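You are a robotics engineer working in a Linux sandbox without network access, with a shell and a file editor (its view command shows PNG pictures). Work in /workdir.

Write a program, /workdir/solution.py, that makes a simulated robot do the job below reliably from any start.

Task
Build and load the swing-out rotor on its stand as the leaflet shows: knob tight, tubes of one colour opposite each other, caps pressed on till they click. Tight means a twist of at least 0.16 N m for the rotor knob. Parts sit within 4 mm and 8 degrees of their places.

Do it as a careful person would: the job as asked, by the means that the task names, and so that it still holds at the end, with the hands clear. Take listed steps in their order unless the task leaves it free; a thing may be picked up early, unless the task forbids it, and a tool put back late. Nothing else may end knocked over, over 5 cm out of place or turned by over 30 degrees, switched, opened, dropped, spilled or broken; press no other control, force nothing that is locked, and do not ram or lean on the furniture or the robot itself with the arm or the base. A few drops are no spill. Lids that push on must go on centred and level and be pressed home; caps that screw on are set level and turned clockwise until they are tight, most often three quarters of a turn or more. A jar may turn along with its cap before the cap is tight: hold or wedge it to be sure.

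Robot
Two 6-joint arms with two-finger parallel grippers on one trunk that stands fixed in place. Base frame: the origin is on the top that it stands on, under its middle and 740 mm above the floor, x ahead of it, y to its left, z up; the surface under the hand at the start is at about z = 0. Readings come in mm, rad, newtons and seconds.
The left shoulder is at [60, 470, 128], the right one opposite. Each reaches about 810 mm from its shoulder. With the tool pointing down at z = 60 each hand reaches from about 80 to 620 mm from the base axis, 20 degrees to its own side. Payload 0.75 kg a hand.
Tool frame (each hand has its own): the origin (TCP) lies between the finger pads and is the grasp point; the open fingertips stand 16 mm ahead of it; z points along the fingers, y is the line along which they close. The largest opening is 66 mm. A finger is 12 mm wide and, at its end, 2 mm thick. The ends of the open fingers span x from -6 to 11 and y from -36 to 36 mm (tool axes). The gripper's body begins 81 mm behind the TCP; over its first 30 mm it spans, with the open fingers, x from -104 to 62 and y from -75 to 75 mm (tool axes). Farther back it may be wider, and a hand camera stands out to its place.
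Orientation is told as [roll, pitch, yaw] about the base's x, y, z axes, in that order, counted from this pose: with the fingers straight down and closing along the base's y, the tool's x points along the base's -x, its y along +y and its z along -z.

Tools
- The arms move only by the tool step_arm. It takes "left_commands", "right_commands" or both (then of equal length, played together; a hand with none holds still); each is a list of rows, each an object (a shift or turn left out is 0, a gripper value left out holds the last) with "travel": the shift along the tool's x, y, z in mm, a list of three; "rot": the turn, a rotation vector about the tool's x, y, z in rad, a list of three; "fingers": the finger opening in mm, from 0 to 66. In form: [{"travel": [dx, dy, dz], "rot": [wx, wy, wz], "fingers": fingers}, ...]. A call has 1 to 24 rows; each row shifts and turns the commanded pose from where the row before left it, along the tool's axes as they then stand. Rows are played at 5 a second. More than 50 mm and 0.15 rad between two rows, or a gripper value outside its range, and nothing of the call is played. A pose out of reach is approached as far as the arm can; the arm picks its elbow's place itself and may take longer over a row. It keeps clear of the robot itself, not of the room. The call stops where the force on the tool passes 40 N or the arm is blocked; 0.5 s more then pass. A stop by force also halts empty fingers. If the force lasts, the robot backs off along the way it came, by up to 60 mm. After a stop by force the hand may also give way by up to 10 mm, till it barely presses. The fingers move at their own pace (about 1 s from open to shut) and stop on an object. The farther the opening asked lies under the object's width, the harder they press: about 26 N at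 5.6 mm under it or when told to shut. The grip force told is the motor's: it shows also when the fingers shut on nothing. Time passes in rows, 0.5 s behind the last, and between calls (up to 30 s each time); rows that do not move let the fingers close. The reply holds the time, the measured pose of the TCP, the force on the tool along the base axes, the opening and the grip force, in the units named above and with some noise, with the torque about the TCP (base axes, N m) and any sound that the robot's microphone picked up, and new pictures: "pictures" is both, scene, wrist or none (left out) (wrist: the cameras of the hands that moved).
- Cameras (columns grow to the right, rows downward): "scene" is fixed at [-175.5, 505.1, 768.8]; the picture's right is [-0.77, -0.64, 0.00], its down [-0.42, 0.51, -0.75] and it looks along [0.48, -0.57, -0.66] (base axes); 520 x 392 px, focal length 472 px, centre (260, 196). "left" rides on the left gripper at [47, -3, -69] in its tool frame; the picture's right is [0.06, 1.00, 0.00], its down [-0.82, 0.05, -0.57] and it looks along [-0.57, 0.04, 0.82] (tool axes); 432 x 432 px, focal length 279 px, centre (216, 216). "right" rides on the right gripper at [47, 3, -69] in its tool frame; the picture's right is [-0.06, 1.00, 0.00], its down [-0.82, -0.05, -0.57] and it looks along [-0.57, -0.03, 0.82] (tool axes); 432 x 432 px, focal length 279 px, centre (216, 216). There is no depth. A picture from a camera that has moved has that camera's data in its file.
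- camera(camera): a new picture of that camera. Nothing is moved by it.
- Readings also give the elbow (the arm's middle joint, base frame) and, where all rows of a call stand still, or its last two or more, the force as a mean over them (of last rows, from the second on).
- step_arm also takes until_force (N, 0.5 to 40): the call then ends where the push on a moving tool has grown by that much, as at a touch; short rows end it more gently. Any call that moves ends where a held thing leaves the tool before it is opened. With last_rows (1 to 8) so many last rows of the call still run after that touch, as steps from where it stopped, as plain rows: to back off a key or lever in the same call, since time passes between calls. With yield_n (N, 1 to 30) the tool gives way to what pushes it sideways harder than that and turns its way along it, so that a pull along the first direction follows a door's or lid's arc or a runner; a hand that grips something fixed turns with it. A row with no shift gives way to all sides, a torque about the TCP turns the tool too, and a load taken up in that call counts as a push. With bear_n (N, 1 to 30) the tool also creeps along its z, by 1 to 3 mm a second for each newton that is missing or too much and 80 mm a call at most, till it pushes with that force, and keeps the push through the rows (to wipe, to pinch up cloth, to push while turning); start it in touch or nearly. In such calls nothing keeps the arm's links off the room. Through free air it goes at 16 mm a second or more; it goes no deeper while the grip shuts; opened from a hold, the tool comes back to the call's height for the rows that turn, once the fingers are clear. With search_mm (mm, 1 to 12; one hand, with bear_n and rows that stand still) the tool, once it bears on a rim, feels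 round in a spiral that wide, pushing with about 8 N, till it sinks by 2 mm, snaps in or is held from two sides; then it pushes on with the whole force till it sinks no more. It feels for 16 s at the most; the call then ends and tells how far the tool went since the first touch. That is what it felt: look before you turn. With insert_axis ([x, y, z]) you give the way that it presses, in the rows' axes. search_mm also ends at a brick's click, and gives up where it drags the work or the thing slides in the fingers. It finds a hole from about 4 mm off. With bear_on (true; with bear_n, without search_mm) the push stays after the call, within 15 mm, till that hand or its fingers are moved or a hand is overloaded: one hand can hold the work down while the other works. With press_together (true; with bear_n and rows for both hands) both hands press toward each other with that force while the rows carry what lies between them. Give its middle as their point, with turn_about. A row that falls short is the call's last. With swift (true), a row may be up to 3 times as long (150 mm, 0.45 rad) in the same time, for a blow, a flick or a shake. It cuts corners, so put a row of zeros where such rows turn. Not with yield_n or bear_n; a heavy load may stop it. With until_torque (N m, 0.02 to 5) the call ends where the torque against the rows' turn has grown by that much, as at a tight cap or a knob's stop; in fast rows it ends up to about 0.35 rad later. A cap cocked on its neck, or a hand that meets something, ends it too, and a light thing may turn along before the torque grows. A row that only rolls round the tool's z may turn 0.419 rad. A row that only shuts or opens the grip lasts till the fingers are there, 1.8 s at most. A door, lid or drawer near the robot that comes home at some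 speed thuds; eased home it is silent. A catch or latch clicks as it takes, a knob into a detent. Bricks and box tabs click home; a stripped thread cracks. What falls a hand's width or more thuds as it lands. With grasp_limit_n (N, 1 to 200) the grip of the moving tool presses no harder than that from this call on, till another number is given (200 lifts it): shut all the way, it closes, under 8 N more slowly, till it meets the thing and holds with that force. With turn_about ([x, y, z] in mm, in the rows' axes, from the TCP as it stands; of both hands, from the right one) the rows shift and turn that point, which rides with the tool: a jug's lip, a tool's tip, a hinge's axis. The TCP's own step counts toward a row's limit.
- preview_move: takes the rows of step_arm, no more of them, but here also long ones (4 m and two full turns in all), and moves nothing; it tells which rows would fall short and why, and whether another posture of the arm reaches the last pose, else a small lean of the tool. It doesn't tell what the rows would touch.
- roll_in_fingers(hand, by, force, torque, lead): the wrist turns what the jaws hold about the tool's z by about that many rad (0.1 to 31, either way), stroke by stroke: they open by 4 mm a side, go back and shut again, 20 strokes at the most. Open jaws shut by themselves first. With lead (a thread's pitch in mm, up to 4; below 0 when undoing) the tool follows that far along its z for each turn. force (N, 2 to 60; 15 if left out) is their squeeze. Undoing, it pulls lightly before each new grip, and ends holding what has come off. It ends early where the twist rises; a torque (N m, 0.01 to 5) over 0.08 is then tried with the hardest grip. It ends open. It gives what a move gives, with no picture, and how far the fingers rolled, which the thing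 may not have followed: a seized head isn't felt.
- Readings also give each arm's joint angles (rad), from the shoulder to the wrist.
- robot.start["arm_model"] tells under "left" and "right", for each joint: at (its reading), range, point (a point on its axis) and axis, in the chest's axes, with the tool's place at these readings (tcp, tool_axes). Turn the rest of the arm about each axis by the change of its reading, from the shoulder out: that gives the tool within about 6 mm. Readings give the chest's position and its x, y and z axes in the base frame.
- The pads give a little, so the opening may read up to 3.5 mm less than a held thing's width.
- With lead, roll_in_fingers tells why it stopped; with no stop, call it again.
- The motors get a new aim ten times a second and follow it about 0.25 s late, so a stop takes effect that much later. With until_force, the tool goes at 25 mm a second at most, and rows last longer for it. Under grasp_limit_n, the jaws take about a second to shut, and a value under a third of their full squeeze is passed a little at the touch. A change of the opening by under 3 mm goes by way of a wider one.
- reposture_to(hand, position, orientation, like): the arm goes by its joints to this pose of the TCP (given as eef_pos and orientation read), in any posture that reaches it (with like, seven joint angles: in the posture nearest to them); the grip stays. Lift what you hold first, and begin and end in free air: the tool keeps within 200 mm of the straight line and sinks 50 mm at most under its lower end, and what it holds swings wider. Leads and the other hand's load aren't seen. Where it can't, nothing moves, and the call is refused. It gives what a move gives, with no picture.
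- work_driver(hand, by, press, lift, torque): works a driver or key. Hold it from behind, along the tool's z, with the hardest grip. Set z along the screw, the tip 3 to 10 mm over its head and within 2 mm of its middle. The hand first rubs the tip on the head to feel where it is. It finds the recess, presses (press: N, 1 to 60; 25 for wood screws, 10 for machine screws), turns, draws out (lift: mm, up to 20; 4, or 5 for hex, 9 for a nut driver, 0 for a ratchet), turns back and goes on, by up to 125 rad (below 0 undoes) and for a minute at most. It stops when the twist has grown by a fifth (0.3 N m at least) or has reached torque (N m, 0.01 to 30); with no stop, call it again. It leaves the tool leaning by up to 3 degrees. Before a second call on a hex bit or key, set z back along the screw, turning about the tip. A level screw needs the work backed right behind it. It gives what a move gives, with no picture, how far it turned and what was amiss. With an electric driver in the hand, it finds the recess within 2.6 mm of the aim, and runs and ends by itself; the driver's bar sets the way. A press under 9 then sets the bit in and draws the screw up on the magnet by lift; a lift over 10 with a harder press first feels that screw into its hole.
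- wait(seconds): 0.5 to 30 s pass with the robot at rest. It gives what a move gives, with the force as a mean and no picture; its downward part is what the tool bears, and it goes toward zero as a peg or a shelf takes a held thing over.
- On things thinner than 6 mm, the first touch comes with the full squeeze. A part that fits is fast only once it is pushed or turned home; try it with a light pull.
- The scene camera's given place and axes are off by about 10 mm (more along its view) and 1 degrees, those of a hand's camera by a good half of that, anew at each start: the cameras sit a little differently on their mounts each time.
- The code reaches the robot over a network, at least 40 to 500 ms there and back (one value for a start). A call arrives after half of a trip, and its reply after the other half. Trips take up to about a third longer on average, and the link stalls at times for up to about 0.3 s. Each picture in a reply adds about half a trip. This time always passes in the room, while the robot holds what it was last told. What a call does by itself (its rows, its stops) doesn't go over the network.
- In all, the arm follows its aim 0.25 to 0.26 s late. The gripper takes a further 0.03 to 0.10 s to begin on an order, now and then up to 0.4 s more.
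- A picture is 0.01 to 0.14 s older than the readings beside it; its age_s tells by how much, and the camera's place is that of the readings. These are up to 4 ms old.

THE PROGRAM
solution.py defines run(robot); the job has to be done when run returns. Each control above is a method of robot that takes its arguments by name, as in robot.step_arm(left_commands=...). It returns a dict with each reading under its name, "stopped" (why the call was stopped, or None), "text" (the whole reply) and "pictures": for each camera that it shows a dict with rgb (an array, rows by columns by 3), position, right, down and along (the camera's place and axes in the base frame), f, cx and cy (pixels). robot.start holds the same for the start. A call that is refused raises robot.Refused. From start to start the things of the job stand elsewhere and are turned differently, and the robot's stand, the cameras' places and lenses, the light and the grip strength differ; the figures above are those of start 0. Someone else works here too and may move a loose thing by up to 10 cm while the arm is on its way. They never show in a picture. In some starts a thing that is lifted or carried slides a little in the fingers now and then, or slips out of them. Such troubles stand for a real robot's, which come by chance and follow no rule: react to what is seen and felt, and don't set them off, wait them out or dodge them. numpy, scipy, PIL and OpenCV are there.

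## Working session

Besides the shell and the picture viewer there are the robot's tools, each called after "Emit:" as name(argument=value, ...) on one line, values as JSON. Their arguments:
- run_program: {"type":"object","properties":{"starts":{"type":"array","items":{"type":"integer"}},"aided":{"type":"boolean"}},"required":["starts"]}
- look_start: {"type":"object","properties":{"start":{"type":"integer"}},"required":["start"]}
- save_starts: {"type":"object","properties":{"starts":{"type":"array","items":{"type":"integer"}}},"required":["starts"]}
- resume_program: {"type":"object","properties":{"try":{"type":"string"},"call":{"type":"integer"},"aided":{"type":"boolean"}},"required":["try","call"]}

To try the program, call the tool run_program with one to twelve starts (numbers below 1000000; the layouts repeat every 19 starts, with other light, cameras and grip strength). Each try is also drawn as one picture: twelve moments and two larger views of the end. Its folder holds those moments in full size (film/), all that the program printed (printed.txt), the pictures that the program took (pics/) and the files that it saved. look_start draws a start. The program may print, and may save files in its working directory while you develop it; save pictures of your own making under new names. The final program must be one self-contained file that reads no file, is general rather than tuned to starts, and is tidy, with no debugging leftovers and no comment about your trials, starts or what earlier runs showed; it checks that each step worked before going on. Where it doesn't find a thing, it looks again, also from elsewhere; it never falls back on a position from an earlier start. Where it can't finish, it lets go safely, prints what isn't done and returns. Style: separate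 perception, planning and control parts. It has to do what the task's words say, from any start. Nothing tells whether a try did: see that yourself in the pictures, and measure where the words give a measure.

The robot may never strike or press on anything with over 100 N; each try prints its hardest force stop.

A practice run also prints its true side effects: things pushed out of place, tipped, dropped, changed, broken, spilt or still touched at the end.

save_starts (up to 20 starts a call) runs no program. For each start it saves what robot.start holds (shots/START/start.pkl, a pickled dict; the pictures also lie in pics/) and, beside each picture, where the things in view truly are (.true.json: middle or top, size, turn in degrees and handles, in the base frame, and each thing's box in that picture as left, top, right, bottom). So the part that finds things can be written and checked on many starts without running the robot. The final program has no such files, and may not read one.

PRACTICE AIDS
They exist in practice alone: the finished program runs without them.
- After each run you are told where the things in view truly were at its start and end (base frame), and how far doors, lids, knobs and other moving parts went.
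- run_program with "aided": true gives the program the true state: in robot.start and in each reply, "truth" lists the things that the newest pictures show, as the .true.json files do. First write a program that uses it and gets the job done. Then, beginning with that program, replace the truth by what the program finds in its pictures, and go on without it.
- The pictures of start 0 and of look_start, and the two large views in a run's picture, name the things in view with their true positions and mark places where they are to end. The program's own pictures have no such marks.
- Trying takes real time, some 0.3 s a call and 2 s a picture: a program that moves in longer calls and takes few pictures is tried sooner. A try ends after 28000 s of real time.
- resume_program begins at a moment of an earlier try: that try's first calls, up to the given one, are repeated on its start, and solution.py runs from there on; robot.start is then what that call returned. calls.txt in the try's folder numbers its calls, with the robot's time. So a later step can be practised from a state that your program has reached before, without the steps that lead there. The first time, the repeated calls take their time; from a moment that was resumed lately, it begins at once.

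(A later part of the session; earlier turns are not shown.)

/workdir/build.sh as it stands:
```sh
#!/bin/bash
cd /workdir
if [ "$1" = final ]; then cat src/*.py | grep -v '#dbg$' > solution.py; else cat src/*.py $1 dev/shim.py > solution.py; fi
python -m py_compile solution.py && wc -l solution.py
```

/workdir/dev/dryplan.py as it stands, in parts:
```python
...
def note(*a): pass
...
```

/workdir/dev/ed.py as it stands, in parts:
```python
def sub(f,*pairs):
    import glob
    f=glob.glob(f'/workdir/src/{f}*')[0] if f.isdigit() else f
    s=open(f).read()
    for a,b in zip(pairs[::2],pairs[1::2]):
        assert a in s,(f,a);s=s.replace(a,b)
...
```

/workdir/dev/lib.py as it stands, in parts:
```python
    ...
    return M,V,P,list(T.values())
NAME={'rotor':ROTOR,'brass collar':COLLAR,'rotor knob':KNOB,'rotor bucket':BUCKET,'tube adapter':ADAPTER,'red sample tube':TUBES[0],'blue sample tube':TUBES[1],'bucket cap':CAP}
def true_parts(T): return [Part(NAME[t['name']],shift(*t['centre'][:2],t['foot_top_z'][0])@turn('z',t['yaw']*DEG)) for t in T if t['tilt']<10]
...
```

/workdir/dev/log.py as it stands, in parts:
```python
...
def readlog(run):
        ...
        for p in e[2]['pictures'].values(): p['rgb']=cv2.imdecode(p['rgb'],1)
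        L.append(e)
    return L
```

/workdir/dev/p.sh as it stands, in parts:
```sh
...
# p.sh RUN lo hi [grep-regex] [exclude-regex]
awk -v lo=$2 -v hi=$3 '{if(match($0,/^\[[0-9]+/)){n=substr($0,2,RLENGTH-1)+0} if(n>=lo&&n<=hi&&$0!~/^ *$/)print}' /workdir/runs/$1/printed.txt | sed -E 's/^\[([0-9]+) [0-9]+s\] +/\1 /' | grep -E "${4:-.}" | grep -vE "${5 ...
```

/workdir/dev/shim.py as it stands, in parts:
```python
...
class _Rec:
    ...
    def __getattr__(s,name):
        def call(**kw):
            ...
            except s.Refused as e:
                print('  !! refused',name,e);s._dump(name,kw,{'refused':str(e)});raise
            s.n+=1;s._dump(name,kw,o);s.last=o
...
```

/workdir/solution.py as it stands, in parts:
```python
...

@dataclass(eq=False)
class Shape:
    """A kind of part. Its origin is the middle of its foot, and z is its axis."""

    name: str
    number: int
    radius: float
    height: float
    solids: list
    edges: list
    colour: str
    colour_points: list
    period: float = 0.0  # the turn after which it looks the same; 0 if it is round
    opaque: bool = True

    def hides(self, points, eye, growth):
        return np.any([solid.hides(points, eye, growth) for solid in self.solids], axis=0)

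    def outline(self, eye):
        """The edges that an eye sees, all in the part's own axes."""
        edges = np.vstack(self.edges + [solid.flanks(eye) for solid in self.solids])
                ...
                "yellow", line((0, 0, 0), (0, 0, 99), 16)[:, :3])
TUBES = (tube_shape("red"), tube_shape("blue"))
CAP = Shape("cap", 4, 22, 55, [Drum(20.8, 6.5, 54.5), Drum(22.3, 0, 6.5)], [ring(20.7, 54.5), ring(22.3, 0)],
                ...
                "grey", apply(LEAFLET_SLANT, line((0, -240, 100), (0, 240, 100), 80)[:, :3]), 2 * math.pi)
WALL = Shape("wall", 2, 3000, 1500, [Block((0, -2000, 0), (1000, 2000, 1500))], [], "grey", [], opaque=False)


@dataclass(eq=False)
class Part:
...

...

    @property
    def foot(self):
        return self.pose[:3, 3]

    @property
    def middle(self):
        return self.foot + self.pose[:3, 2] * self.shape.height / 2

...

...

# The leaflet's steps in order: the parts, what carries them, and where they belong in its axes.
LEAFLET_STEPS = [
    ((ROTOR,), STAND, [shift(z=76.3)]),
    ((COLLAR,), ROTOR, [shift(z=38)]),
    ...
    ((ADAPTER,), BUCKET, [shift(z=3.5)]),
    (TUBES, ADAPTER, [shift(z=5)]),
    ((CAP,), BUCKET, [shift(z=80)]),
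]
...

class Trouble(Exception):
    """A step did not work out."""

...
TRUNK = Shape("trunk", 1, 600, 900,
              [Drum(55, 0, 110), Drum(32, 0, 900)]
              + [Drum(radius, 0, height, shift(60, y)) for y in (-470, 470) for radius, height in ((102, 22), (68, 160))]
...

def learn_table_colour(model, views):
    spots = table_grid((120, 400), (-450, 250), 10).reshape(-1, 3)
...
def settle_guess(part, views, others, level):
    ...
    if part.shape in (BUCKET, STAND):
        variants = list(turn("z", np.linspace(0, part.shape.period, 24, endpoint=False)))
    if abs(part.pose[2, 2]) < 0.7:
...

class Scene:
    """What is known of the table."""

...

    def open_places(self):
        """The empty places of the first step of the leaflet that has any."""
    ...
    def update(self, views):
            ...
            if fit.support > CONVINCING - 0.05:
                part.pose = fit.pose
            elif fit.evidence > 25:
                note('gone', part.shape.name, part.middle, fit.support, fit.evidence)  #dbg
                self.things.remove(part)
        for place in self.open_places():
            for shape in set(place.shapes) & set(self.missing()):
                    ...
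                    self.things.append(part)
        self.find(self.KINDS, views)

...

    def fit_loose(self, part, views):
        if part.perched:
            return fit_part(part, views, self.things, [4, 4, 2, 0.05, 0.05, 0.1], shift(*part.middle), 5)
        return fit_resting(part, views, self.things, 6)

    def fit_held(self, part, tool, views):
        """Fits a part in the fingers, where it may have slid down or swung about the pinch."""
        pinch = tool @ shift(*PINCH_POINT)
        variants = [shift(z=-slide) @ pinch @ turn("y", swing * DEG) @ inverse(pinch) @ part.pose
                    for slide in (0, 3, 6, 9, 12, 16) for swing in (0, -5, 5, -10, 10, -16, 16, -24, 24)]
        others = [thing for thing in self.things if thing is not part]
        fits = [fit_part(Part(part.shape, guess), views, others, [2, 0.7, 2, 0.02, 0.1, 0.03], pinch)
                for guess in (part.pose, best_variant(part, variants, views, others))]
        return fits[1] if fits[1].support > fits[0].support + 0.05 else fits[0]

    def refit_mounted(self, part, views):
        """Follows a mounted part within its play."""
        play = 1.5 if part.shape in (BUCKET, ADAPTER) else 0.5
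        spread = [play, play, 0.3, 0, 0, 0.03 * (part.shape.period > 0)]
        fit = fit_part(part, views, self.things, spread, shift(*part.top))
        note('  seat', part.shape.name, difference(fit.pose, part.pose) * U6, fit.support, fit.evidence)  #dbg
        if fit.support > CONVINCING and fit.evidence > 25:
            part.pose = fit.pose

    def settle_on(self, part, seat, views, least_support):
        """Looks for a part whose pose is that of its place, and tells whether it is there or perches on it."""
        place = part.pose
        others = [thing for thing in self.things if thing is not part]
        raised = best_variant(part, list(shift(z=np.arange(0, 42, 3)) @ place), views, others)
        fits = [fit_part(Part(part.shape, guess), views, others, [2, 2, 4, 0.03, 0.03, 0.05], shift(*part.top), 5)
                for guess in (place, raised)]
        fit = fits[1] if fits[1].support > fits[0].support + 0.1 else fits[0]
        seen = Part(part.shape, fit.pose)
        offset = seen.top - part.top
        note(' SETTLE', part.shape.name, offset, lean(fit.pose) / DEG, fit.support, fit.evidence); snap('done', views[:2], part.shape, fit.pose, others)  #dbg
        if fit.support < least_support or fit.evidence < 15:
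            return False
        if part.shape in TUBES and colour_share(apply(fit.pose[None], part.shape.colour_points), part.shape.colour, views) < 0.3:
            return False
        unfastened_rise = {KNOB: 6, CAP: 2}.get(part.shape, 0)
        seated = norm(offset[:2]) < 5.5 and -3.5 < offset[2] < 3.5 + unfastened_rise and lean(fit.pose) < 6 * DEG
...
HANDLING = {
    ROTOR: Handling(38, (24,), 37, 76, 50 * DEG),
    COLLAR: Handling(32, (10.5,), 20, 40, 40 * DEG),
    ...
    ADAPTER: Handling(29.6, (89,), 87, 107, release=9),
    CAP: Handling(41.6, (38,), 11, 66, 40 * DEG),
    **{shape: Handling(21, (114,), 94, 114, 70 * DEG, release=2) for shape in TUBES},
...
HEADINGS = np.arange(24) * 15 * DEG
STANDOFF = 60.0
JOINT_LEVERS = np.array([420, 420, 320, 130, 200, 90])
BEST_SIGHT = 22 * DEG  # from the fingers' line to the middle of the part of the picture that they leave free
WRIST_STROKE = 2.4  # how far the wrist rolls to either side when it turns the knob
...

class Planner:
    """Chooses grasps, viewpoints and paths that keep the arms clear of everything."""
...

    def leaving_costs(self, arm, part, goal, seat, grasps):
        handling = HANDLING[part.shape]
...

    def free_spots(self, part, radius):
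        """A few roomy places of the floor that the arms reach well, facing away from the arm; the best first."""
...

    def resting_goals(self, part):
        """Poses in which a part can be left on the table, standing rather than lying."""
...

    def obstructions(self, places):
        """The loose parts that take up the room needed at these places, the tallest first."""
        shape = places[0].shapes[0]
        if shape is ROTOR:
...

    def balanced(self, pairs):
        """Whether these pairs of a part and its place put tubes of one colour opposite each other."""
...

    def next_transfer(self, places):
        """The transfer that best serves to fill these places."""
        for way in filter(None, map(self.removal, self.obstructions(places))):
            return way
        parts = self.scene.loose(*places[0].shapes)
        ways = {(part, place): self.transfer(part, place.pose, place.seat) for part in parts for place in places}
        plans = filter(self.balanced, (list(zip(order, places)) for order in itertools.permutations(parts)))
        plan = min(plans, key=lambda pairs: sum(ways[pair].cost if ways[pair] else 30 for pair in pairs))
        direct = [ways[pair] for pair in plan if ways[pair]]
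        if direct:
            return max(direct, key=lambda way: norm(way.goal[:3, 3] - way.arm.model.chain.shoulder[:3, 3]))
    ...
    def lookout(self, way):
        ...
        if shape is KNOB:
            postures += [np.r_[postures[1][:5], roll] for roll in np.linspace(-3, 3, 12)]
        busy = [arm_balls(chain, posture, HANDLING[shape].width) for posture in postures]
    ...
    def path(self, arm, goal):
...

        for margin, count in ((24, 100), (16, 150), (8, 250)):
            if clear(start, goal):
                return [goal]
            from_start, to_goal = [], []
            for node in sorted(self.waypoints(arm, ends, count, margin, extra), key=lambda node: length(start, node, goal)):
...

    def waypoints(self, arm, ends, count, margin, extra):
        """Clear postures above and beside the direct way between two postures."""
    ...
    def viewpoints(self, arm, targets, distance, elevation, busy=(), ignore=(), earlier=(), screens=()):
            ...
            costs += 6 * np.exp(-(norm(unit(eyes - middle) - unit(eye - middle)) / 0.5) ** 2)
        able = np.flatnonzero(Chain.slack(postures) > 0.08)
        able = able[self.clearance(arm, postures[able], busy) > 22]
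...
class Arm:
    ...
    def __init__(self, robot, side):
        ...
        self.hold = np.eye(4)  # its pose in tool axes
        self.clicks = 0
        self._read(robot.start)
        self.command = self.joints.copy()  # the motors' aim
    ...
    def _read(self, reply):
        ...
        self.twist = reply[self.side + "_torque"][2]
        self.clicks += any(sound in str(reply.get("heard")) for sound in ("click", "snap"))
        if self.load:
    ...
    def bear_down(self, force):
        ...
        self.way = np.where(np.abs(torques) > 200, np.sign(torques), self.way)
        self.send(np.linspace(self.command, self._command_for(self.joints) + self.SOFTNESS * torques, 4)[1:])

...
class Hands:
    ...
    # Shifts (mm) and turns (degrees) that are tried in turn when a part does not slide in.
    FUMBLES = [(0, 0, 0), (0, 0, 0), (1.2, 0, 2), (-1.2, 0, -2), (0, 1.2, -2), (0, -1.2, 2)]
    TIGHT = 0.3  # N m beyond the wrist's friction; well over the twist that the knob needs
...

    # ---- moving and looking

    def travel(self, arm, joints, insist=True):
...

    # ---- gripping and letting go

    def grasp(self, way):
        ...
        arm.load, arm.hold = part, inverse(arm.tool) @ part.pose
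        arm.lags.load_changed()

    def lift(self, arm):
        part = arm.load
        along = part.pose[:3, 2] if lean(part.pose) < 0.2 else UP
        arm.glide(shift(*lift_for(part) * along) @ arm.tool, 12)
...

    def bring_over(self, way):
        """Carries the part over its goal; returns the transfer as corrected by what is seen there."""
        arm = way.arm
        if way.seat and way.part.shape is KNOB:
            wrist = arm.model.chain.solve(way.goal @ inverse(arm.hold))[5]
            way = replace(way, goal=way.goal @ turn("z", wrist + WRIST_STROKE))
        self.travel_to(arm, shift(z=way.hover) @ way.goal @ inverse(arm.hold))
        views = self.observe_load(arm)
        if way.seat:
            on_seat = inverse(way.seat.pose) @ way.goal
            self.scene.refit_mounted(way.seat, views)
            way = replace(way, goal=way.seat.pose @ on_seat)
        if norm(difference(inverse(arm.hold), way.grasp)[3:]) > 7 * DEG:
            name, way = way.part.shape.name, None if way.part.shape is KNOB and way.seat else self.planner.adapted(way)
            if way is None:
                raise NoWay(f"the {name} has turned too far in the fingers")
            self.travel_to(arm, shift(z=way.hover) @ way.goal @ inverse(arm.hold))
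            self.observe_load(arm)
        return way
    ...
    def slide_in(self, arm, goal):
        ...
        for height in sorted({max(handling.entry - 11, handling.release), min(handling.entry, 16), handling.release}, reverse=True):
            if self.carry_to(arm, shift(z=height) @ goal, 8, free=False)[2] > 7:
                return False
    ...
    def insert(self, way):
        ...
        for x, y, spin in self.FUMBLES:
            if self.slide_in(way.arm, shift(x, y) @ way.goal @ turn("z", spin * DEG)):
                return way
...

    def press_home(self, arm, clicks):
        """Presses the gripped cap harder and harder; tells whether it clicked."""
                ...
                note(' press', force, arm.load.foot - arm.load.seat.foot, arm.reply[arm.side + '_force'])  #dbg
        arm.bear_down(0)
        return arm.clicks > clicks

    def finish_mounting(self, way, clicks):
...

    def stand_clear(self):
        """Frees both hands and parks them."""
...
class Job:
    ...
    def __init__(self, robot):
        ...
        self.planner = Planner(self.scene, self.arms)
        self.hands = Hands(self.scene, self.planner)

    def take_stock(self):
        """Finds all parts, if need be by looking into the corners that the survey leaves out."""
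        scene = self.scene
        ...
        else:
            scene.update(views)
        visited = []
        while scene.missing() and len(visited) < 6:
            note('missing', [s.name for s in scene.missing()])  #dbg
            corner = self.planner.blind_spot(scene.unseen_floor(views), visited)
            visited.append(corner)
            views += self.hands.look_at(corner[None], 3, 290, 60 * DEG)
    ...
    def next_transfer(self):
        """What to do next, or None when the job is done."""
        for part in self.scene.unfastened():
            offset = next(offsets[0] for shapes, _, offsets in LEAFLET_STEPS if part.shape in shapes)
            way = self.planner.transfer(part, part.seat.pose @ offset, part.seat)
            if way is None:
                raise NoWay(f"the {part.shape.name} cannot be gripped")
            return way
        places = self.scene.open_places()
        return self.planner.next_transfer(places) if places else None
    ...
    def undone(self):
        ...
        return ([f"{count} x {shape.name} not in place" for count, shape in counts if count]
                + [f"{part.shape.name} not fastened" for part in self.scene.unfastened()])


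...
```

```bash
cd /workdir && for s in 15 2 4 6 9 17; do n=$(grep -m1 -E "TAKE rotor.* 7[0-9]\.[0-9]\)" runs/015_start$s/printed.txt | sed -E 's/\[([0-9]+).*/\1/'); echo == $s; W=100 dev/p.sh 015_start$s $((n+6)) $((n+34)) 'moved|BLOCK|SETTLE ro|held|!!' | sed '/SETTLE/q' | head -14; done; cat > /tmp/t1.py <<'E'
exec(open('/workdir/dev/lib.py').read())
import json
for s in (15,2,4,6,9,17):
    T={}
    for f in glob.glob(f'shots/{s}/**/*.true.json',recursive=True):
        d=json.load(open(f));d=d if isinstance(d,list) else d.get('things',d)
        for t in d: T[(t['name'],tuple(t['centre']))]=t
    S=eval([l for l in open(f'runs/015_start{s}/printed.txt') if 'STOCK' in l][0].split('STOCK')[1])
    P=np.array([x[1:3] for x in S]);print(s,len(T),max(norm(P-t['centre'][:2]).min() for t in T.values()))
E
OMP_NUM_THREADS=1 python /tmp/t1.py
```

```text
== 15
123 held (-0.8 -1.6 1.2 0.4 -0.3 0.1) 0.69 303 38.20
124 moved 144.20 (2.2 3.8 -11.4 1.3 0.7 0.6) F [-3.6, 5.5, -5.4]
125 moved 117.20 (0.3 -0.5 -4.4 0.5 0.2 -0.3) F [9.0, -16.8, -3.6]
126 moved 102.20 (1.4 -0.8 7.8 -0.5 -0.2 0.1) F [7.2, -10.1, -0.5]
126 BLOCKED
127 moved 152.20 (-0.8 -0.3 0.6 -0.5 0.1 0.1) F [-7.0, 13.0, -7.3]
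130 held (0.0 -0.3 -0.2 -0.1 0.0 0.2) 0.71 305 38.20
131 moved 144.30 (-1.0 -0.1 -1.7 0.1 0.2 -0.2) F [8.3, -16.2, -1.8]
132 moved 117.30 (2.1 -1.6 -1.1 -0.1 0.0 0.3) F [10.0, -15.6, -2.8]
133 moved 152.30 (0.6 -0.1 1.5 -0.2 0.4 0.4) F [-6.9, 12.0, -6.5]
134 moved 144.30 (0.8 -0.9 -0.2 0.0 -0.1 0.0) F [8.7, -15.3, -1.4]
135 moved 117.30 (-0.9 0.9 0.4 0.1 -0.0 -0.1) F [9.4, -14.6, -3.3]
136 moved 102.30 (-0.4 0.8 -2.3 -0.0 0.0 0.2) F [0.9, -4.0, -1.2]
137 moved 92.30 (-0.3 0.8 -1.7 -0.1 0.0 -0.0) F [1.6, -2.4, -2.3]
== 2
165 held (-0.6 1.6 0.5 -0.1 0.1 -0.1) 0.79 277 38.30
166 moved 144.30 (-1.7 0.0 -2.4 0.4 0.2 -0.3) F [8.1, -14.4, -2.6]
167 moved 117.30 (0.8 0.5 -1.0 0.4 0.0 0.0) F [8.8, -14.2, -2.2]
168 moved 102.30 (0.6 -0.9 7.5 -0.3 -0.0 0.0) F [6.0, -10.5, -0.9]
168 BLOCKED
169 moved 152.30 (0.8 -0.3 -0.4 0.0 -0.0 0.1) F [-7.0, 11.5, -8.4]
172 held (0.3 0.3 -0.5 -0.0 -0.0 -0.0) 0.80 274 38.30
173 moved 144.40 (-0.0 0.3 1.6 0.0 -0.0 -0.0) F [9.3, -14.5, -2.3]
174 moved 117.40 (-0.1 -1.1 -0.6 -0.1 0.2 -0.1) F [8.7, -13.7, -2.8]
175 moved 102.40 (-0.8 0.9 0.3 -0.2 -0.1 -0.1) F [8.1, -12.9, -3.2]
176 moved 92.40 (-0.7 0.8 -0.3 0.3 -0.2 -0.1) F [-2.1, 6.1, -4.2]
177 moved 76.40 (0.3 -0.1 1.3 -0.0 -0.2 -0.1) F [-0.4, 1.2, -1.0]
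179 held (-0.2 -0.3 0.5 0.1 -0.0 0.2) 0.82 237 38.30
184 SETTLE rotor (0.1 -0.0 0.1) 0.04 0.79 396
== 4
144 held (-0.4 -0.4 5.6 0.1 -0.6 -0.1) 0.75 339 38.60
145 moved 144.30 (1.4 -0.3 0.2 0.2 -0.2 -0.5) F [3.2, 6.8, -2.7]
146 moved 117.30 (-0.5 0.3 2.8 0.1 0.0 0.1) F [0.3, -0.2, -1.6]
147 moved 102.30 (0.2 -0.1 1.4 0.1 -0.2 -0.1) F [0.3, 0.6, -1.7]
148 moved 92.30 (0.1 0.1 1.0 0.3 -0.2 0.2) F [0.6, 0.6, -1.6]
149 moved 76.30 (0.0 0.3 -0.4 0.1 -0.1 0.1) F [-0.4, -1.2, 0.2]
151 held (0.0 0.1 -0.4 -0.2 0.2 0.1) 0.80 334 38.60
156 SETTLE rotor (-0.0 0.1 -0.2) 0.21 0.76 451
== 6
141 held (0.3 0.1 0.2 0.1 0.0 0.2) 0.79 257 38.40
142 moved 144.70 (-1.1 0.3 0.6 0.3 0.1 -0.4) F [0.0, 0.0, -2.0]
143 moved 117.70 (-0.9 0.6 0.8 0.2 0.1 0.3) F [0.2, 0.3, -1.3]
144 moved 102.70 (-0.4 0.2 0.6 0.3 0.0 0.2) F [-0.2, -1.0, -2.0]
145 moved 92.70 (-0.3 0.3 1.1 0.3 -0.1 0.1) F [0.1, 1.2, -0.8]
146 moved 76.70 (-0.1 0.4 0.5 0.2 -0.0 0.1) F [-1.4, 0.0, -2.5]
148 held (-0.1 0.0 0.0 -0.5 0.1 0.1) 0.75 226 38.40
153 SETTLE rotor (-0.5 0.6 0.5) 0.16 0.83 413
== 9
141 held (-0.5 -0.0 0.5 -0.1 -0.4 -0.0) 0.70 272 39.50
142 moved 144.60 (-1.3 -0.4 -1.2 0.4 0.4 0.2) F [0.2, 0.4, -1.4]
143 moved 117.60 (0.1 -0.1 -0.9 -0.0 0.2 0.1) F [0.3, 1.0, -1.4]
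144 moved 102.60 (-0.5 -0.2 -1.1 0.0 0.2 0.1) F [0.6, 0.6, -2.1]
145 moved 92.60 (-0.3 0.7 -0.4 -0.1 0.2 0.0) F [-0.6, -0.1, -1.2]
146 moved 76.60 (-0.0 0.5 0.0 -0.1 0.1 -0.1) F [-0.3, -0.1, 0.6]
148 held (-0.0 0.0 0.1 -0.2 0.0 -0.1) 0.72 258 39.50
153 SETTLE rotor (-0.7 0.7 0.5) 0.01 0.77 427
== 17
103 held (-0.7 -1.4 0.3 0.3 -0.1 0.2) 0.80 278 38.60
104 moved 144.40 (0.6 1.9 -5.7 0.6 -0.0 0.1) F [9.6, -14.9, -0.8]
105 moved 117.40 (0.9 1.3 -2.5 0.4 -0.0 0.3) F [9.6, -16.2, -1.1]
106 moved 152.40 (-0.7 1.6 4.3 -0.3 -0.0 0.1) F [-7.8, 11.1, -8.2]
107 moved 144.40 (-0.2 -1.1 2.6 -0.4 -0.0 -0.1) F [7.7, -13.3, -1.9]
108 moved 117.40 (0.5 -1.8 -1.4 -0.1 0.0 -0.3) F [9.1, -15.4, -1.5]
109 moved 152.40 (-0.4 0.8 1.0 -0.0 0.1 0.2) F [-6.7, 12.0, -8.1]
110 moved 144.40 (1.1 0.4 -3.0 0.2 -0.1 0.1) F [10.0, -15.9, -1.1]
111 moved 117.40 (0.2 -0.6 -0.2 -0.1 0.0 0.1) F [5.1, -8.1, -4.7]
112 moved 102.40 (-0.2 -0.7 6.9 -0.4 -0.0 0.1) F [7.1, -11.4, 1.1]
113 moved 92.40 (1.2 -2.0 16.3 -1.3 -0.9 -0.0) F [3.9, -7.2, 5.4]
113 BLOCKED
114 moved 152.40 (-0.3 0.8 -0.6 -0.0 -0.1 0.2) F [-5.1, 7.3, -6.8]
117 held (1.8 -0.2 -1.6 0.0 4.8 0.3) 0.78 287 38.30
15 16 4.242640687119285
2 16 4.0
4 16 4.123105625617661
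6 16 3.0
9 16 5.0
17 16 4.47213595499958
```

```bash
cd /workdir && cat > /tmp/e.py <<'E'
exec(open('/workdir/dev/ed.py').read())
# ---- shapes
sub('20','TUBES = (tube_shape("red"), tube_shape("blue"))','TUBES = (tube_shape("blue"), tube_shape("red"))',
'''# The leaflet's steps in order: the parts, what carries them, and where they belong in its axes.
''','''# The leaflet's steps in order: the parts, what carries them, and where they belong in its axes.
# Where a step has two kinds of parts, they take turns round the stand.
''',
'[shift(z=5)]','[shift(z=5.5)]','[shift(z=80)]','[shift(z=81)]')
between('20','@dataclass(eq=False)\nclass Place','class Trouble','''@dataclass(eq=False)
class Place:
    """Where a part belongs on its seat or, without a seat, where it is put on the table."""

    shape: Shape
    seat: Part
    offset: np.ndarray

    @property
    def pose(self):
        return self.seat.pose @ self.offset if self.seat else self.offset

    def turned(self, angle):
        return replace(self, offset=self.offset @ turn("z", angle))


''')
sub('25','[Drum(55, 0, 110), Drum(32, 0, 900)]','[Drum(55, 0, 110), Drum(36, 0, 900), Block((-500, -250, 0), (-20, 250, 900))]')
# ---- search
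sub('45','''np.linspace(0, part.shape.period, 24, endpoint=False)''','''np.arange(0, part.shape.period, 3 * DEG)''')
# ---- scene
between('48','    def open_places','    def learn','''    def places(self, step):
        """All places that a step of the leaflet has so far."""
        shapes, carrier, offsets = step
        places = []
        for seat in self.mounted(carrier):
            quarter = round((bearing(seat.foot - self.stand.foot) - wrap(bearing(self.stand.pose[:, 0]), STAND.period)) / STAND.period)
            places += [Place(shapes[quarter % len(shapes)], seat, offset) for offset in offsets]
        return places

    def open_places(self):
        """The empty places of the first step of the leaflet that has any."""
        for step in LEAFLET_STEPS:
            places = [place for place in self.places(step)
                      if all(norm(part.foot - place.pose[:3, 3]) > 30 for part in self.mounted(place.shape))]
            if places:
                return places
        return []

    def place_of(self, part):
        places = [place for step in LEAFLET_STEPS for place in self.places(step) if place.shape is part.shape]
        return min(places, key=lambda place: norm(place.pose[:3, 3] - part.foot))

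    def riders(self, part):
        return [thing for thing in self.things if thing.seat is part]

    def move(self, part, pose):
        """Gives a part a new pose and takes along what is mounted on it."""
        for rider in self.riders(part):
            self.move(rider, pose @ inverse(part.pose) @ rider.pose)
        part.pose = pose

''')
between('48','        for place in self.open_places():','        self.find(self.KINDS, views)','''        for rotor in self.mounted(ROTOR):
            self.refit_mounted(rotor, views_of(rotor, views))
        for place in self.open_places():
            part = Part(place.shape, place.pose)
            if place.shape in self.missing() and self.settle_on(part, place, views_of(part, views), CONVINCING):
                self.things.append(part)
''')
between('48','    def fit_loose',None,'''    def fit_loose(self, part, views):
        if part.perched:
            return fit_part(part, views, self.things, [4, 4, 2, 0.05, 0.05, 0.1], shift(*part.middle), 5)
        return fit_resting(part, views, self.things, 6)

    def vanished(self, views):
        """The loose parts whose places these views show empty."""
        fits = [(part, self.fit_loose(part, views)) for part in self.loose()]
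        return [part for part, fit in fits if fit.evidence > 40 and fit.support < 0.22]

    def fit_held(self, part, tool, views):
        """Fits a part in the fingers, where it may have slid down, spun, or swung about the pinch."""
        pinch = tool @ shift(*PINCH_POINT)
        others = [thing for thing in self.things if thing is not part]

        def fit_from(guess, slack=4.0):
            return fit_part(Part(part.shape, guess), views, others, [2, 0.7, 2, 0.02, 0.1, 0.03], pinch, slack)

        slips = [shift(z=-slide) @ pinch @ turn("y", swing * DEG) @ inverse(pinch) @ part.pose
                 for slide in (0, 3, 6, 9, 12, 16) for swing in (0, -5, 5, -10, 10, -16, 16, -24, 24)]
        steady, slipped = fit_from(part.pose), fit_from(best_variant(part, slips, views, others))
        fit = slipped if slipped.support > steady.support + 0.05 else steady
        if part.shape.period:
            fit = fit_from(best_variant(part, fit.pose @ turn("z", np.arange(-24, 25, 2) * DEG), views, others), 1.0)
        return fit

    def refit_mounted(self, part, views):
        """Follows a mounted part, and the parts that carry it, within their play."""
        if part.seat not in (None, self.stand):
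            self.refit_mounted(part.seat, views)
        others = [thing for thing in self.things if thing is not part]
        guess = Part(part.shape, best_variant(part, part.pose @ PLAY.get(part.shape, np.eye(4)[None]), views, others))
        spread = [1, 1, 0.3, 0, 0, 0.02 * (part.shape.period > 0)]
        fit = fit_part(guess, views, others, spread, shift(*guess.top), 3.0)
        note('  seat', part.shape.name, difference(fit.pose, part.pose) * U6, fit.support, fit.evidence)  #dbg
        if fit.support > CONVINCING and fit.evidence > 25:
            self.move(part, fit.pose)

    def sighting_at(self, place, views, others):
        """The best fit of a part in a place, or perched above it."""
        part = Part(place.shape, place.pose)
        raised = best_variant(part, shift(z=np.arange(0, 42, 3)) @ part.pose, views, others)
        home, perched = (fit_part(Part(part.shape, guess), views, others, [2, 2, 4, 0.03, 0.03, 0.05], shift(*part.top), 5)
                         for guess in (part.pose, raised))
        fit = perched if perched.support > home.support + 0.1 else home
        note(' SETTLE', part.shape.name, Part(part.shape, fit.pose).top - part.top, lean(fit.pose) / DEG, fit.support, fit.evidence); snap('done', views[:2], part.shape, fit.pose, others)  #dbg
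        return fit

    def settle_on(self, part, place, views, least_support):
        """Looks for a part at a place. If it is seen, it gets its pose and, if it sits right, its seat."""
        self.refit_mounted(place.seat, views)
        fit = self.sighting_at(place, views, [thing for thing in self.things if thing is not part])
        if fit.support < least_support or fit.evidence < 15:
            return False
        part.seat = place.seat if sits_right(fit.pose, place) else None
        part.pose = levelled(fit.pose, part.shape.height) if part.seat else fit.pose
        return True

    def askew(self, views):
        """The mounted parts that these views show out of their places."""
        parts = []
        for part in self.mounted(ROTOR, KNOB, BUCKET, CAP):
            self.refit_mounted(part.seat, views)
            fit = self.sighting_at(self.place_of(part), views, [thing for thing in self.things if thing is not part])
            if fit.support < 0.35 or not sits_right(fit.pose, self.place_of(part)):
                parts.append(part)
        return parts


''')
sub('48','''class Scene:
''','''PLAY = {ROTOR: turn("z", np.arange(-8, 9) * DEG),
        BUCKET: shift(*np.meshgrid([0, -2, 2, -4, 4, -6, 6], [0, -1.7, 1.7])).reshape(-1, 4, 4)}


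def sits_right(pose, place):
    """Whether a part in this pose is in its place, or rests there waiting to be fastened."""
    offset = Part(place.shape, pose).top - Part(place.shape, place.pose).top
    unfastened_rise = {KNOB: 6, CAP: 2}.get(place.shape, 0)
    return norm(offset[:2]) < 5.5 and -3.5 < offset[2] < 3.5 + unfastened_rise and lean(pose) < 6 * DEG


class Scene:
''','''[], "grey", [], opaque=False)


PLAY''','''[], "grey", [], opaque=False)
PLAY''')
# ---- planning
between('50','@dataclass\nclass Transfer','class Planner','''@dataclass
class Transfer:
    """A way to take a part to a place."""

    arm: "Arm"
    part: Part
    grasp: np.ndarray  # the tool's pose in the part's axes
    place: Place
    cost: float

    @property
    def goal(self):
        return self.place.pose

    @property
    def hover(self):
        return HANDLING[self.part.shape].hover if self.place.seat else lift_for(Part(self.part.shape, self.goal))


''')
between('50','    def leaving_costs','    def free_spots','''    def leaving_costs(self, arm, part, place, grasps):
        handling = HANDLING[part.shape]
        if place.seat:
            return self.visit_costs(arm, part, shift(z=handling.release) @ place.pose, grasps, handling.hover - handling.release)
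        return self.visit_costs(arm, part, place.pose, grasps, lift_for(Part(part.shape, place.pose)))

    def transfer(self, part, place):
        """The best way to take a part to a place, or None."""
        handling, seat = HANDLING[part.shape], place.seat
        upending = max(lean(part.pose), lean(place.pose)) > 0.5
        most_tilt = 140 * DEG if upending else 50 * DEG
        grasps, drawbacks = grasps_for(part.shape, handling.most_tilt if seat else most_tilt, upending and not seat)
        spins = np.arange(0, len(HEADINGS), round(part.shape.period / HEADINGS[1]) if seat and part.shape.period else 1)
        uphill = bearing(part.pose[2]) * (lean(part.pose) > 0.14)
        grasps, place = turn("z", uphill) @ grasps, place if seat else place.turned(-uphill)
        found = []
        for arm in self.arms:
            taking = self.visit_costs(arm, part, part.pose, grasps, lift_for(part)) + drawbacks[:, None]
            if np.isfinite(taking).any():
                leaving = self.leaving_costs(arm, part, place, grasps)
                costs = np.array([taking + np.roll(leaving, -spin, axis=1) for spin in spins])
                spin, kind, heading = np.unravel_index(costs.argmin(), costs.shape)
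                found.append(Transfer(arm, part, grasps[kind, heading], place.turned(HEADINGS[spins[spin]]), costs.min()))
        return min((way for way in found if np.isfinite(way.cost)), key=lambda way: way.cost, default=None)

    def adapted(self, way):
        """A transfer made to suit the way the part now sits in the fingers, or None."""
        arm, period = way.arm, way.part.shape.period if way.place.seat else 0
        spins = np.arange(0, 2 * math.pi - 0.01, period or HEADINGS[1])
        grasps = turn("z", spins) @ inverse(arm.hold)
        costs = self.leaving_costs(arm, way.part, way.place, grasps[None])[0] + np.abs(wrap(spins))
        if np.isfinite(costs).any():
            return replace(way, grasp=inverse(arm.hold), place=way.place.turned(spins[costs.argmin()]))
        return None

''')
between('50','    def resting_goals','    def obstructions','''    def resting_places(self, part):
        """Places on the table where a part can be left, standing rather than lying."""
        shape = part.shape
        poses = [] if shape in TUBES else self.free_spots(part, shape.radius)
        if shape is not ROTOR:
            lying = shift(shape.height / 2, 0, shape.radius) @ turn("y", -math.pi / 2)
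            poses += [spot @ lying for spot in self.free_spots(part, part.size)]
        return [Place(shape, None, pose) for pose in poses]

    def removal(self, part):
        """A transfer that takes a part to a better place on the table, or None."""
        return next(filter(None, (self.transfer(part, place) for place in self.resting_places(part))), None)

''')
sub('50','shape = places[0].shapes[0]','shape = places[0].shape','ROTOR: Handling(38, (24,), 37,','ROTOR: Handling(38, (24,), 35,',
'CAP: Handling(41.6, (38,), 11, 66, 40 * DEG)','CAP: Handling(41.6, (38,), 10, 65, 40 * DEG)',
'postures += [np.r_[postures[1][:5], roll] for roll in np.linspace(-3, 3, 12)]','postures += [np.r_[posture[:5], roll] for posture in postures[1:3] for roll in np.linspace(-3, 3, 12)]',
'STANDOFF = 60.0\n','STANDOFF = 60.0\nHEADROOM = 130.0  # over this height a hand passes above anything that stands on the table\n')
between('50','    def balanced','        direct = [ways','''    def next_transfer(self, places):
        """The transfer that best serves to fill these places."""
        for way in filter(None, map(self.removal, self.obstructions(places))):
            return way
        parts = self.scene.loose(*(place.shape for place in places))
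        ways = {(part, place): self.transfer(part, place) for part in parts for place in places if part.shape is place.shape}
        plans = [list(zip(order, places)) for order in itertools.permutations(parts)]
        plan = min((pairs for pairs in plans if all(pair in ways for pair in pairs)),
                   key=lambda pairs: sum(ways[pair].cost if ways[pair] else 30 for pair in pairs))
''')
sub('50','''        for margin, count in ((24, 100), (16, 150), (8, 250)):
            if clear(start, goal):
                return [goal]
''','''        above = [self.raised(arm, end) for end in ends]
        for margin, count in ((24, 100), (16, 150), (8, 250)):
            for route in ([start, *above, goal], [start, goal]):
                if all(map(clear, route, route[1:])):
                    return route[1:]
''','''    def waypoints(''','''    def raised(self, arm, joints):
        """The posture straight above this one that comes nearest to having headroom."""
        chain = arm.model.chain
        tool = chain.tool(joints)
        lowest = apply(tool @ arm.hold, skin(arm.load.shape))[:, 2].min() if arm.load else tool[2, 3] - 20
        postures = chain.solve(shift(z=np.linspace(max(HEADROOM - lowest, 0), 0, 6)) @ tool)
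        return next(iter(postures[Chain.slack(postures) > 0.03]), joints)

    def waypoints(''',
'able = np.flatnonzero(Chain.slack(postures) > 0.08)','able = np.flatnonzero((Chain.slack(postures) > 0.08) & (tools[:, 2, 3] > HEADROOM))')
# ---- control
sub('60','        self.clicks = 0\n','        self.heard_click = False\n','self.clicks += any(','self.heard_click |= any(',
'''self._command_for(self.joints) + self.SOFTNESS * torques, 4)[1:])''','''self._command_for(self.joints) + self.SOFTNESS * torques, 4)[[1, 2, 3, 3, 3]])''')
sub('65','''(0, 1.2, -2), (0, -1.2, 2)]''','''(0, 1.2, -2), (0, -1.2, 2),
               (0, 0, 0), (1.7, 1.7, 0), (-1.7, -1.7, 0), (1.7, -1.7, 0), (-1.7, 1.7, 0)]''',
'''    # ---- moving and looking
''','''    @property
    def heard_click(self):
        """Whether a click was heard since the last grasp."""
        return any(arm.heard_click for arm in self.arms)

    # ---- moving and looking
''',
'''    # ---- gripping and letting go
''','''    def look_at_assembly(self):
        points = apply(self.scene.stand.pose, ring(70, 110, 8)[:, :3])
        return self.look_at(points, 4, 270, 40 * DEG, self.scene.mounted(STAND, *self.scene.KINDS))

    # ---- gripping and letting go
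''',
'''        part.pose = fit.pose
        tool = part.pose @ way.grasp
''','''        for other in self.scene.vanished(views):
            raise Trouble(f"a {other.shape.name} has been moved")
        part.pose = fit.pose
        tool = part.pose @ way.grasp
''',
'''        arm.lags.load_changed()

    def lift''','''        arm.lags.load_changed()
        for listener in self.arms:
            listener.heard_click = False

    def lift''')
between('65','    def bring_over','        if norm(difference(inverse(arm.hold), way.grasp)','''    def bring_over(self, way):
        """Carries the part over its place and measures both; returns the transfer as it must go on."""
        arm, seat = way.arm, way.place.seat
        if seat and way.part.shape is KNOB:
            wrist = arm.model.chain.solve(way.goal @ inverse(arm.hold))[5]
            way = replace(way, place=way.place.turned(wrist + WRIST_STROKE))
        self.travel_to(arm, shift(z=way.hover) @ way.goal @ inverse(arm.hold))
        views = self.observe_load(arm)
        if seat:
            self.scene.refit_mounted(seat, views)
''')
sub('65','KNOB and way.seat else','KNOB and seat else','8, free=False)[2] > 7:','8, free=False)[2] > 6.5:',
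'@ turn("z", spin * DEG)):','@ turn("z", spin * DEG)) or self.heard_click:')
between('65','    def press_home','    def stand_clear','''    def press_home(self, arm):
        """Presses the gripped cap harder and harder; tells whether it clicked."""
        for force in (12, 17, 22):
            if not self.heard_click:
                arm.bear_down(force)
                note(' press', force, arm.load.foot - arm.load.seat.foot, arm.reply[arm.side + '_force'])  #dbg
        arm.bear_down(0)
        return self.heard_click

    def finish_mounting(self, way):
        """Fastens the gripped part if it needs that, lets go, and sees whether it sits right."""
        arm, part = way.arm, way.part
        part.seat = way.place.seat
        try:
            if part.shape is KNOB:
                part.fastened = self.screw_down(arm)
            if part.shape is CAP:
                self.press_home(arm)
        finally:
            self.let_go(arm)
            part.pose = way.goal
            part.fastened |= part.shape is CAP and self.heard_click
        seen = self.scene.settle_on(part, way.place, self.look_with_both(), 0.45)
        if not (seen and part.seat):
            views = self.look_at(apply(way.goal, [[0, 0, part.shape.height]]), 3, 200, 45 * DEG, [part])
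            seen = self.scene.settle_on(part, way.place, views, 0.45)
        if part.fastened:
            part.seat = way.place.seat
        elif not (seen and part.seat):
            part.seat = None
            raise Trouble(f"the {part.shape.name} does not sit right")

    def carry_out(self, way):
        """Takes a part to its place; if that fails with the part in hand, puts it back."""
        arm, origin = way.arm, Place(way.part.shape, None, way.part.pose)
        self.grasp(way)
        if way.part.seat is None:
            try:
                self.lift(arm)
                if way.place.seat is None:
                    return self.put_down(way)
                way = self.insert(way)
            except Trouble as trouble:  #dbg
                note('TROUBLE in hand' if arm.load else 'TROUBLE', trouble)  #dbg
                if not self.heard_click: arm.load and self.put_away(replace(way, place=origin)); raise  #dbg
            except Trouble:
                if not self.heard_click:
                    if arm.load:
                        self.put_away(replace(way, place=origin))
                    raise
        return self.finish_mounting(way)

    def put_away(self, way):
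        """Leaves the held part at the place of this transfer, or else anywhere on the table."""
        with suppress(NoWay):
            way.arm.glide(shift(z=20) @ way.arm.tool)
        for place in [way.place] + self.planner.resting_places(way.part):
            choice = self.planner.adapted(replace(way, place=place))
            with suppress(NoWay):
                if choice:
                    self.put_down(choice)
                    return
        while self.carry_to(way.arm, shift(z=-10) @ way.part.pose, free=False)[2] < 5:
            pass

''')
sub('65','''    def press_home(self, arm):
        """Presses the gripped cap harder and harder; tells whether it clicked."""''','''    def press_home(self, arm):
        """Presses the gripped cap harder and harder until it clicks."""''','''        arm.bear_down(0)
        return self.heard_click
''','''        arm.bear_down(0)
''')
# ---- job
sub('70','''        self.hands = Hands(self.scene, self.planner)
''','''        self.hands = Hands(self.scene, self.planner)
        self.refastened = []
        self.askew = []
''','''            scene.update(views)
        visited = []
''','''            scene.update(views)
        if scene.missing() and scene.mounted(ROTOR):
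            views += self.hands.look_at_assembly()
            scene.update(views)
        visited = []
''','''                if way is None:
                    return
''','''                if way is None:
                    self.askew = self.scene.askew(self.hands.look_at_assembly())
                    return
''','''for part in self.scene.unfastened()])''','''for part in self.scene.unfastened()]
                + [f"{part.shape.name} does not sit right" for part in self.askew])''')
between('70','        for part in self.scene.unfastened():\n            offset','        places = self.scene.open_places()','''        for part in self.scene.unfastened():
            if self.refastened.count(part) < 3:
                self.refastened.append(part)
                way = self.planner.transfer(part, self.scene.place_of(part))
                if way:
                    return way
''')
sub('/workdir/dev/shim.py',";s._dump(name,kw,{'refused':str(e)})","")
sub('/workdir/dev/lib.py',"'red sample tube':TUBES[0],'blue sample tube':TUBES[1]","'red sample tube':TUBES[1],'blue sample tube':TUBES[0]")
E
python /tmp/e.py && ./build.sh && grep -n "way.seat\|\.shapes\|clicks" src/*.py; cat dev/dryplan.py; python -m pyflakes solution.py 2>&1 | head
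```

```text
2244 solution.py
src/65_skills.py:246:        """Presses the gripped cap harder and harder until it clicks."""
exec(open('/workdir/dev/lib.py').read())
def note(*a): pass
for run in ('014_start2','014_start15','014_start6'):
    j=state(run,69);P=j.planner;out=[]
    while True:
        t=time.time();w=j.next_transfer()
        if not w: break
        t1=time.time();a=w.arm;h=P.partner(a);q=P.lookout(w);n=[]
        def go(arm,q):
            try: n.append(len(P.path(arm,q)))
            except NoWay: n.append('X')
            arm.joints=q
        go(h,q if q is not None else h.model.chain.solve(station_pose(*PARKING[h.side])));S=a.model.chain.solve
        go(a,S(w.part.pose@w.grasp@shift(z=-60)));a.joints=S(shift(z=lift_for(w.part))@w.part.pose@w.grasp);a.load=w.part;a.hold=inverse(w.grasp);a.opening=HANDLING[w.part.shape].width
        go(a,S(shift(z=w.hover)@w.goal@w.grasp));a.load=None;a.opening=66;a.joints=S(w.goal@w.grasp@shift(z=-60));w.part.pose=w.goal;w.part.seat=w.seat;w.part.fastened=True
        out.append(f"{w.part.shape.name[:3]}{'' if w.seat else '*'} {a.side[0]} c{w.cost:.1f} {n} {'nohelp' if q is None else ''} {t1-t:.1f}+{time.time()-t1:.1f}s")
    print(run,' | '.join(out))
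python3.13: No module named pyflakes
```

```bash
cd /workdir && cat > /tmp/e.py <<'E'
exec(open('/workdir/dev/ed.py').read())
sub('65','''        if part.fastened:
            part.seat = way.place.seat
        elif not (seen and part.seat):
            part.seat = None
''','''        part.fastened &= part.seat is not None and part.foot[2] - way.goal[2, 3] < 2.5
        if not (part.fastened or seen and part.seat):
            part.seat = None
''')
sub('/workdir/dev/dryplan.py','w.seat','w.place.seat')
sub('/workdir/dev/log.py',"        L.append(e)","        if 'refused' not in e[2]: L.append(e)")
E
python /tmp/e.py; cat > /tmp/t1.py <<'E'
exec(open('/workdir/dev/lib.py').read())
import re
def note(*a):pass
ims=[]
for run in ('015_start4','015_start15','015_start9','015_start17'):
    L=readlog(run)
    cs=[int(m) for m in re.findall(r'\[(\d+) \d+s\]   seat rotor',open(f'runs/{run}/printed.txt').read())]
    for c in cs[1:3]+cs[-3:]:
        j=state(run,c,L);V=views_at(j,c-1,c);sc=j.scene;a=[a for a in j.arms if a.load][0]
        if a.load.shape is not BUCKET: continue
        for v in V: v.screens=[b.balls for b in j.arms if b.model is not v.model]
        p0=a.load.pose;r=[]
        for e in (-14,-7,0,7,14):
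            a.load.pose=p0@turn('z',e*DEG);t=time.time();f=sc.fit_held(a.load,a.tool,V);r.append(difference(f.pose,p0)[5]/DEG)
        print(run,c,np.array(r),round(f.support,2),round(time.time()-t,2))
        ims.append(crop(V[j.arms.index(a)],[Part(BUCKET,f.pose)],[],apply(f.pose,[0,0,72]),32,200))
show(ims,7)
E
OMP_NUM_THREADS=1 python /tmp/t1.py & OMP_NUM_THREADS=1 python dev/dryplan.py > /tmp/dry.txt; wait; cat /tmp/dry.txt
```

```text
015_start4 249 [-10.61  -9.78  -9.89  -9.4   -9.78] 0.78 0.64
015_start4 258 [-10.41 -10.27 -10.08 -10.93 -10.46] 0.81 0.62
015_start4 519 [4.42 4.57 4.8  4.99 4.42] 0.79 0.64
015_start4 546 [0.18 0.68 0.33 0.27 0.23] 0.81 0.63
015_start4 571 [1.06 0.62 0.3  0.89 0.39] 0.81 0.49
015_start15 238 [0.23 0.62 0.12 0.05 0.17] 0.68 0.49
015_start15 262 [-2.   -1.22 -1.88 -1.09 -2.01] 0.74 0.49
015_start15 262 [-2.   -1.22 -1.88 -1.09 -2.01] 0.74 0.5
015_start15 288 [0.24 0.34 0.15 0.13 0.12] 0.72 0.5
015_start15 313 [-0.43  0.14 -0.26  0.13 -0.08] 0.75 0.48
015_start9 245 [-0.1  -0.54  0.08 -0.36 -0.05] 0.69 0.47
015_start9 270 [-0.08  0.14 -0.06  0.31 -0.22] 0.74 0.48
015_start9 270 [-0.08  0.14 -0.06  0.31 -0.22] 0.74 0.48
015_start9 298 [-0.02  0.56  0.14  0.51  0.21] 0.7 0.53
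015_start9 325 [-4.81 -4.99 -0.01  0.04 -4.86] 0.72 0.51
015_start17 223 [3.63 3.49 3.34 6.09 3.47] 0.77 0.52
015_start17 249 [ 0.34 -0.19  0.05 -0.19  0.58] 0.74 0.51
015_start17 249 [ 0.34 -0.19  0.05 -0.19  0.58] 0.74 0.72
015_start17 273 [ 0.06 -0.34  0.16  0.06  0.05] 0.76 0.71
015_start17 298 [-0.91 -1.16 -0.96 -0.98 -1.42] 0.78 0.69
014_start2 ada* r c1.4 [3, 3, 3]  0.3+0.1s | buc* r c1.1 [3, 3, 3]  0.5+0.5s | kno* r c1.4 [3, 3, 3]  0.2+1.3s | col* r c2.0 [3, 3, 3]  0.2+0.4s | rot l c2.6 [3, 3, 2]  0.4+1.1s | col r c1.5 [3, 3, 2]  0.2+0.7s | kno r c1.4 [3, 3, 2]  0.1+0.4s | buc r c2.2 [3, 3, 3]  6.4+2.1s | buc r c2.0 [3, 3, 3]  3.7+1.2s | buc r c1.4 [3, 2, 2]  1.4+0.2s | buc r c1.4 [2, 3, 3]  0.4+0.8s | ada r c2.0 [3, 3, 2]  2.6+0.7s | ada r c1.5 [3, 2, 2]  1.7+0.3s | ada r c1.2 [3, 2, 2]  0.9+0.4s | ada r c1.2 [2, 3, 2]  0.2+0.2s | red l c2.5 [3, 3, 2]  1.5+0.9s | blu r c2.7 [3, 3, 3]  1.0+2.1s | blu r c2.5 [3, 2, 3]  0.5+0.1s | red r c3.6 [3, 3, 2]  0.2+0.2s | cap r c2.2 [3, 3, 2]  1.9+0.5s | cap r c1.4 [3, 2, 2]  1.2+0.5s | cap r c1.2 [3, 3, 2]  0.6+0.3s | cap r c1.2 [3, 2, 2]  0.1+0.6s
014_start15 buc* r c1.1 [3, 3, 2]  0.5+0.1s | buc* r c1.1 [3, 2, 1]  0.6+0.2s | rot l c3.6 [3, 3, 2]  0.4+1.0s | col r c1.4 [3, 3, 2]  0.2+0.4s | kno r c1.3 [2, 3, 3]  0.0+0.2s | buc r c1.5 [2, 3, 3]  5.9+1.6s | buc r c1.5 [3, 2, 3]  4.1+1.9s | buc r c2.1 [3, 3, 3]  2.0+1.3s | buc r c1.4 [3, 2, 3]  0.6+0.2s | ada r c1.4 [3, 2, 3]  3.3+0.4s | ada r c1.3 [3, 3, 3]  2.1+1.4s | ada r c1.2 [2, 2, 2]  1.1+0.3s | ada r c1.2 [3, 3, 2]  0.3+0.3s | red l c3.4 [3, 3, 2]  2.1+0.6s | blu r c1.9 [3, 3, 2]  1.4+1.6s | red r c2.6 [3, 2, 2]  0.7+0.2s | blu r c1.6 [3, 2, 2]  0.3+0.2s | cap r c1.3 [3, 2, 2]  2.8+0.5s | cap r c1.3 [3, 3, 2]  1.7+0.5s | cap r c1.1 [2, 2, 2]  0.8+0.5s | cap r c1.2 [3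, 1, 2]  0.2+0.3s
014_start6 buc* r c1.1 [3, 3, 2]  0.6+0.2s | buc* r c1.2 [3, 2, 2]  0.7+0.5s | cap* r c1.1 [3, 3, 2] nohelp 0.3+0.3s | rot r c3.5 [3, 2, 2]  0.5+0.6s | col r c1.6 [3, 2, 2]  0.2+0.5s | kno r c1.2 [3, 3, 2]  0.1+0.2s | buc r c1.5 [3, 2, 3]  7.3+1.8s | buc r c1.5 [3, 2, 2]  3.9+0.6s | buc r c1.4 [3, 2, 2]  2.2+0.6s | buc r c1.4 [3, 3, 3]  0.5+0.2s | ada r c1.3 [3, 3, 2]  3.9+1.5s | ada r c1.3 [3, 2, 2]  1.9+0.2s | ada r c1.2 [2, 2, 2]  0.8+0.4s | ada r c1.3 [3, 3, 2]  0.2+0.4s | blu r c1.7 [3, 3, 2]  2.0+0.1s | red r c2.6 [3, 2, 2]  1.3+0.4s | red r c2.0 [3, 3, 2]  0.6+0.1s | blu r c1.5 [3, 3, 3]  0.3+0.1s | cap r c1.3 [3, 3, 2]  2.3+0.4s | cap r c1.4 [3, 2, 3]  1.3+1.0s | cap r c1.1 [2, 2, 2]  0.6+0.7s | cap r c1.5 [3, 1, 2]  0.1+0.2s
```

View /workdir/v/m.jpg

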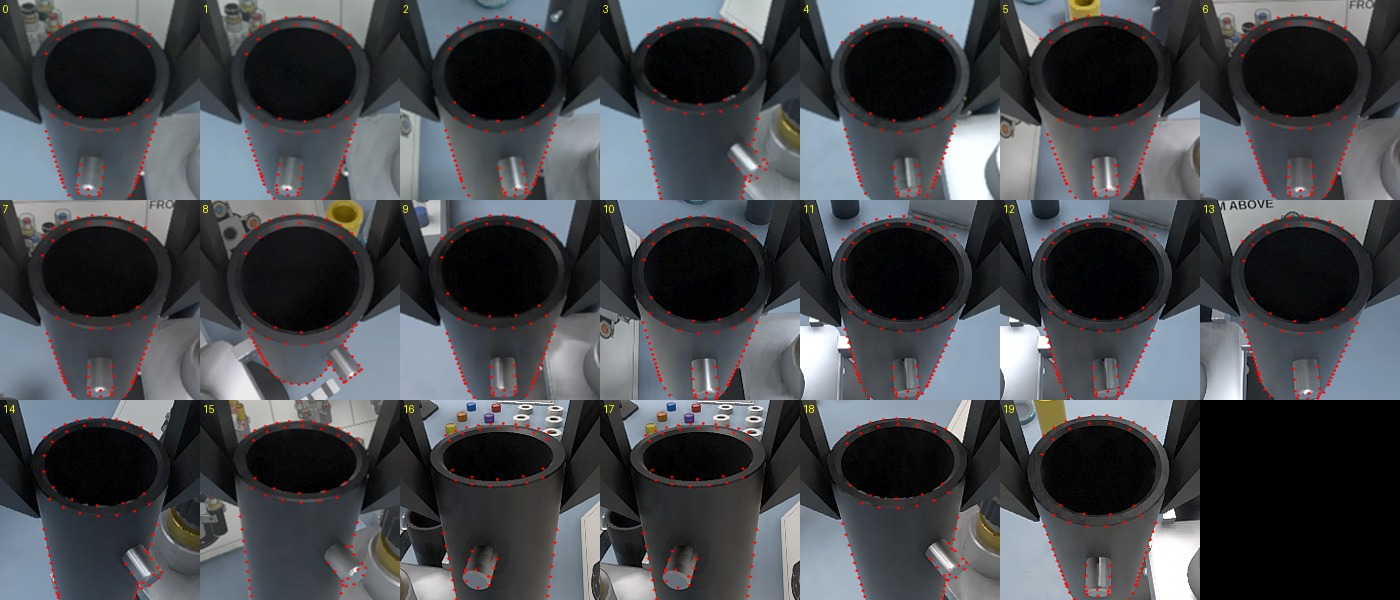

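```bash
cd /workdir && python - <<'E'
exec(open('/workdir/dev/ed.py').read())
sub('65','(1.2, 0, 2), (-1.2, 0, -2), (0, 1.2, -2), (0, -1.2, 2),\n               (0, 0, 0), (1.7, 1.7, 0), (-1.7, -1.7, 0),','(1.2, 0, 1), (-1.2, 0, -1), (0, 1.2, -1), (0, -1.2, 1),\n               (0, 0, 4), (0, 0, -4), (1.7, 1.7, 0), (-1.7, -1.7, 0),')
E
./build.sh
```

```text
2243 solution.py
```

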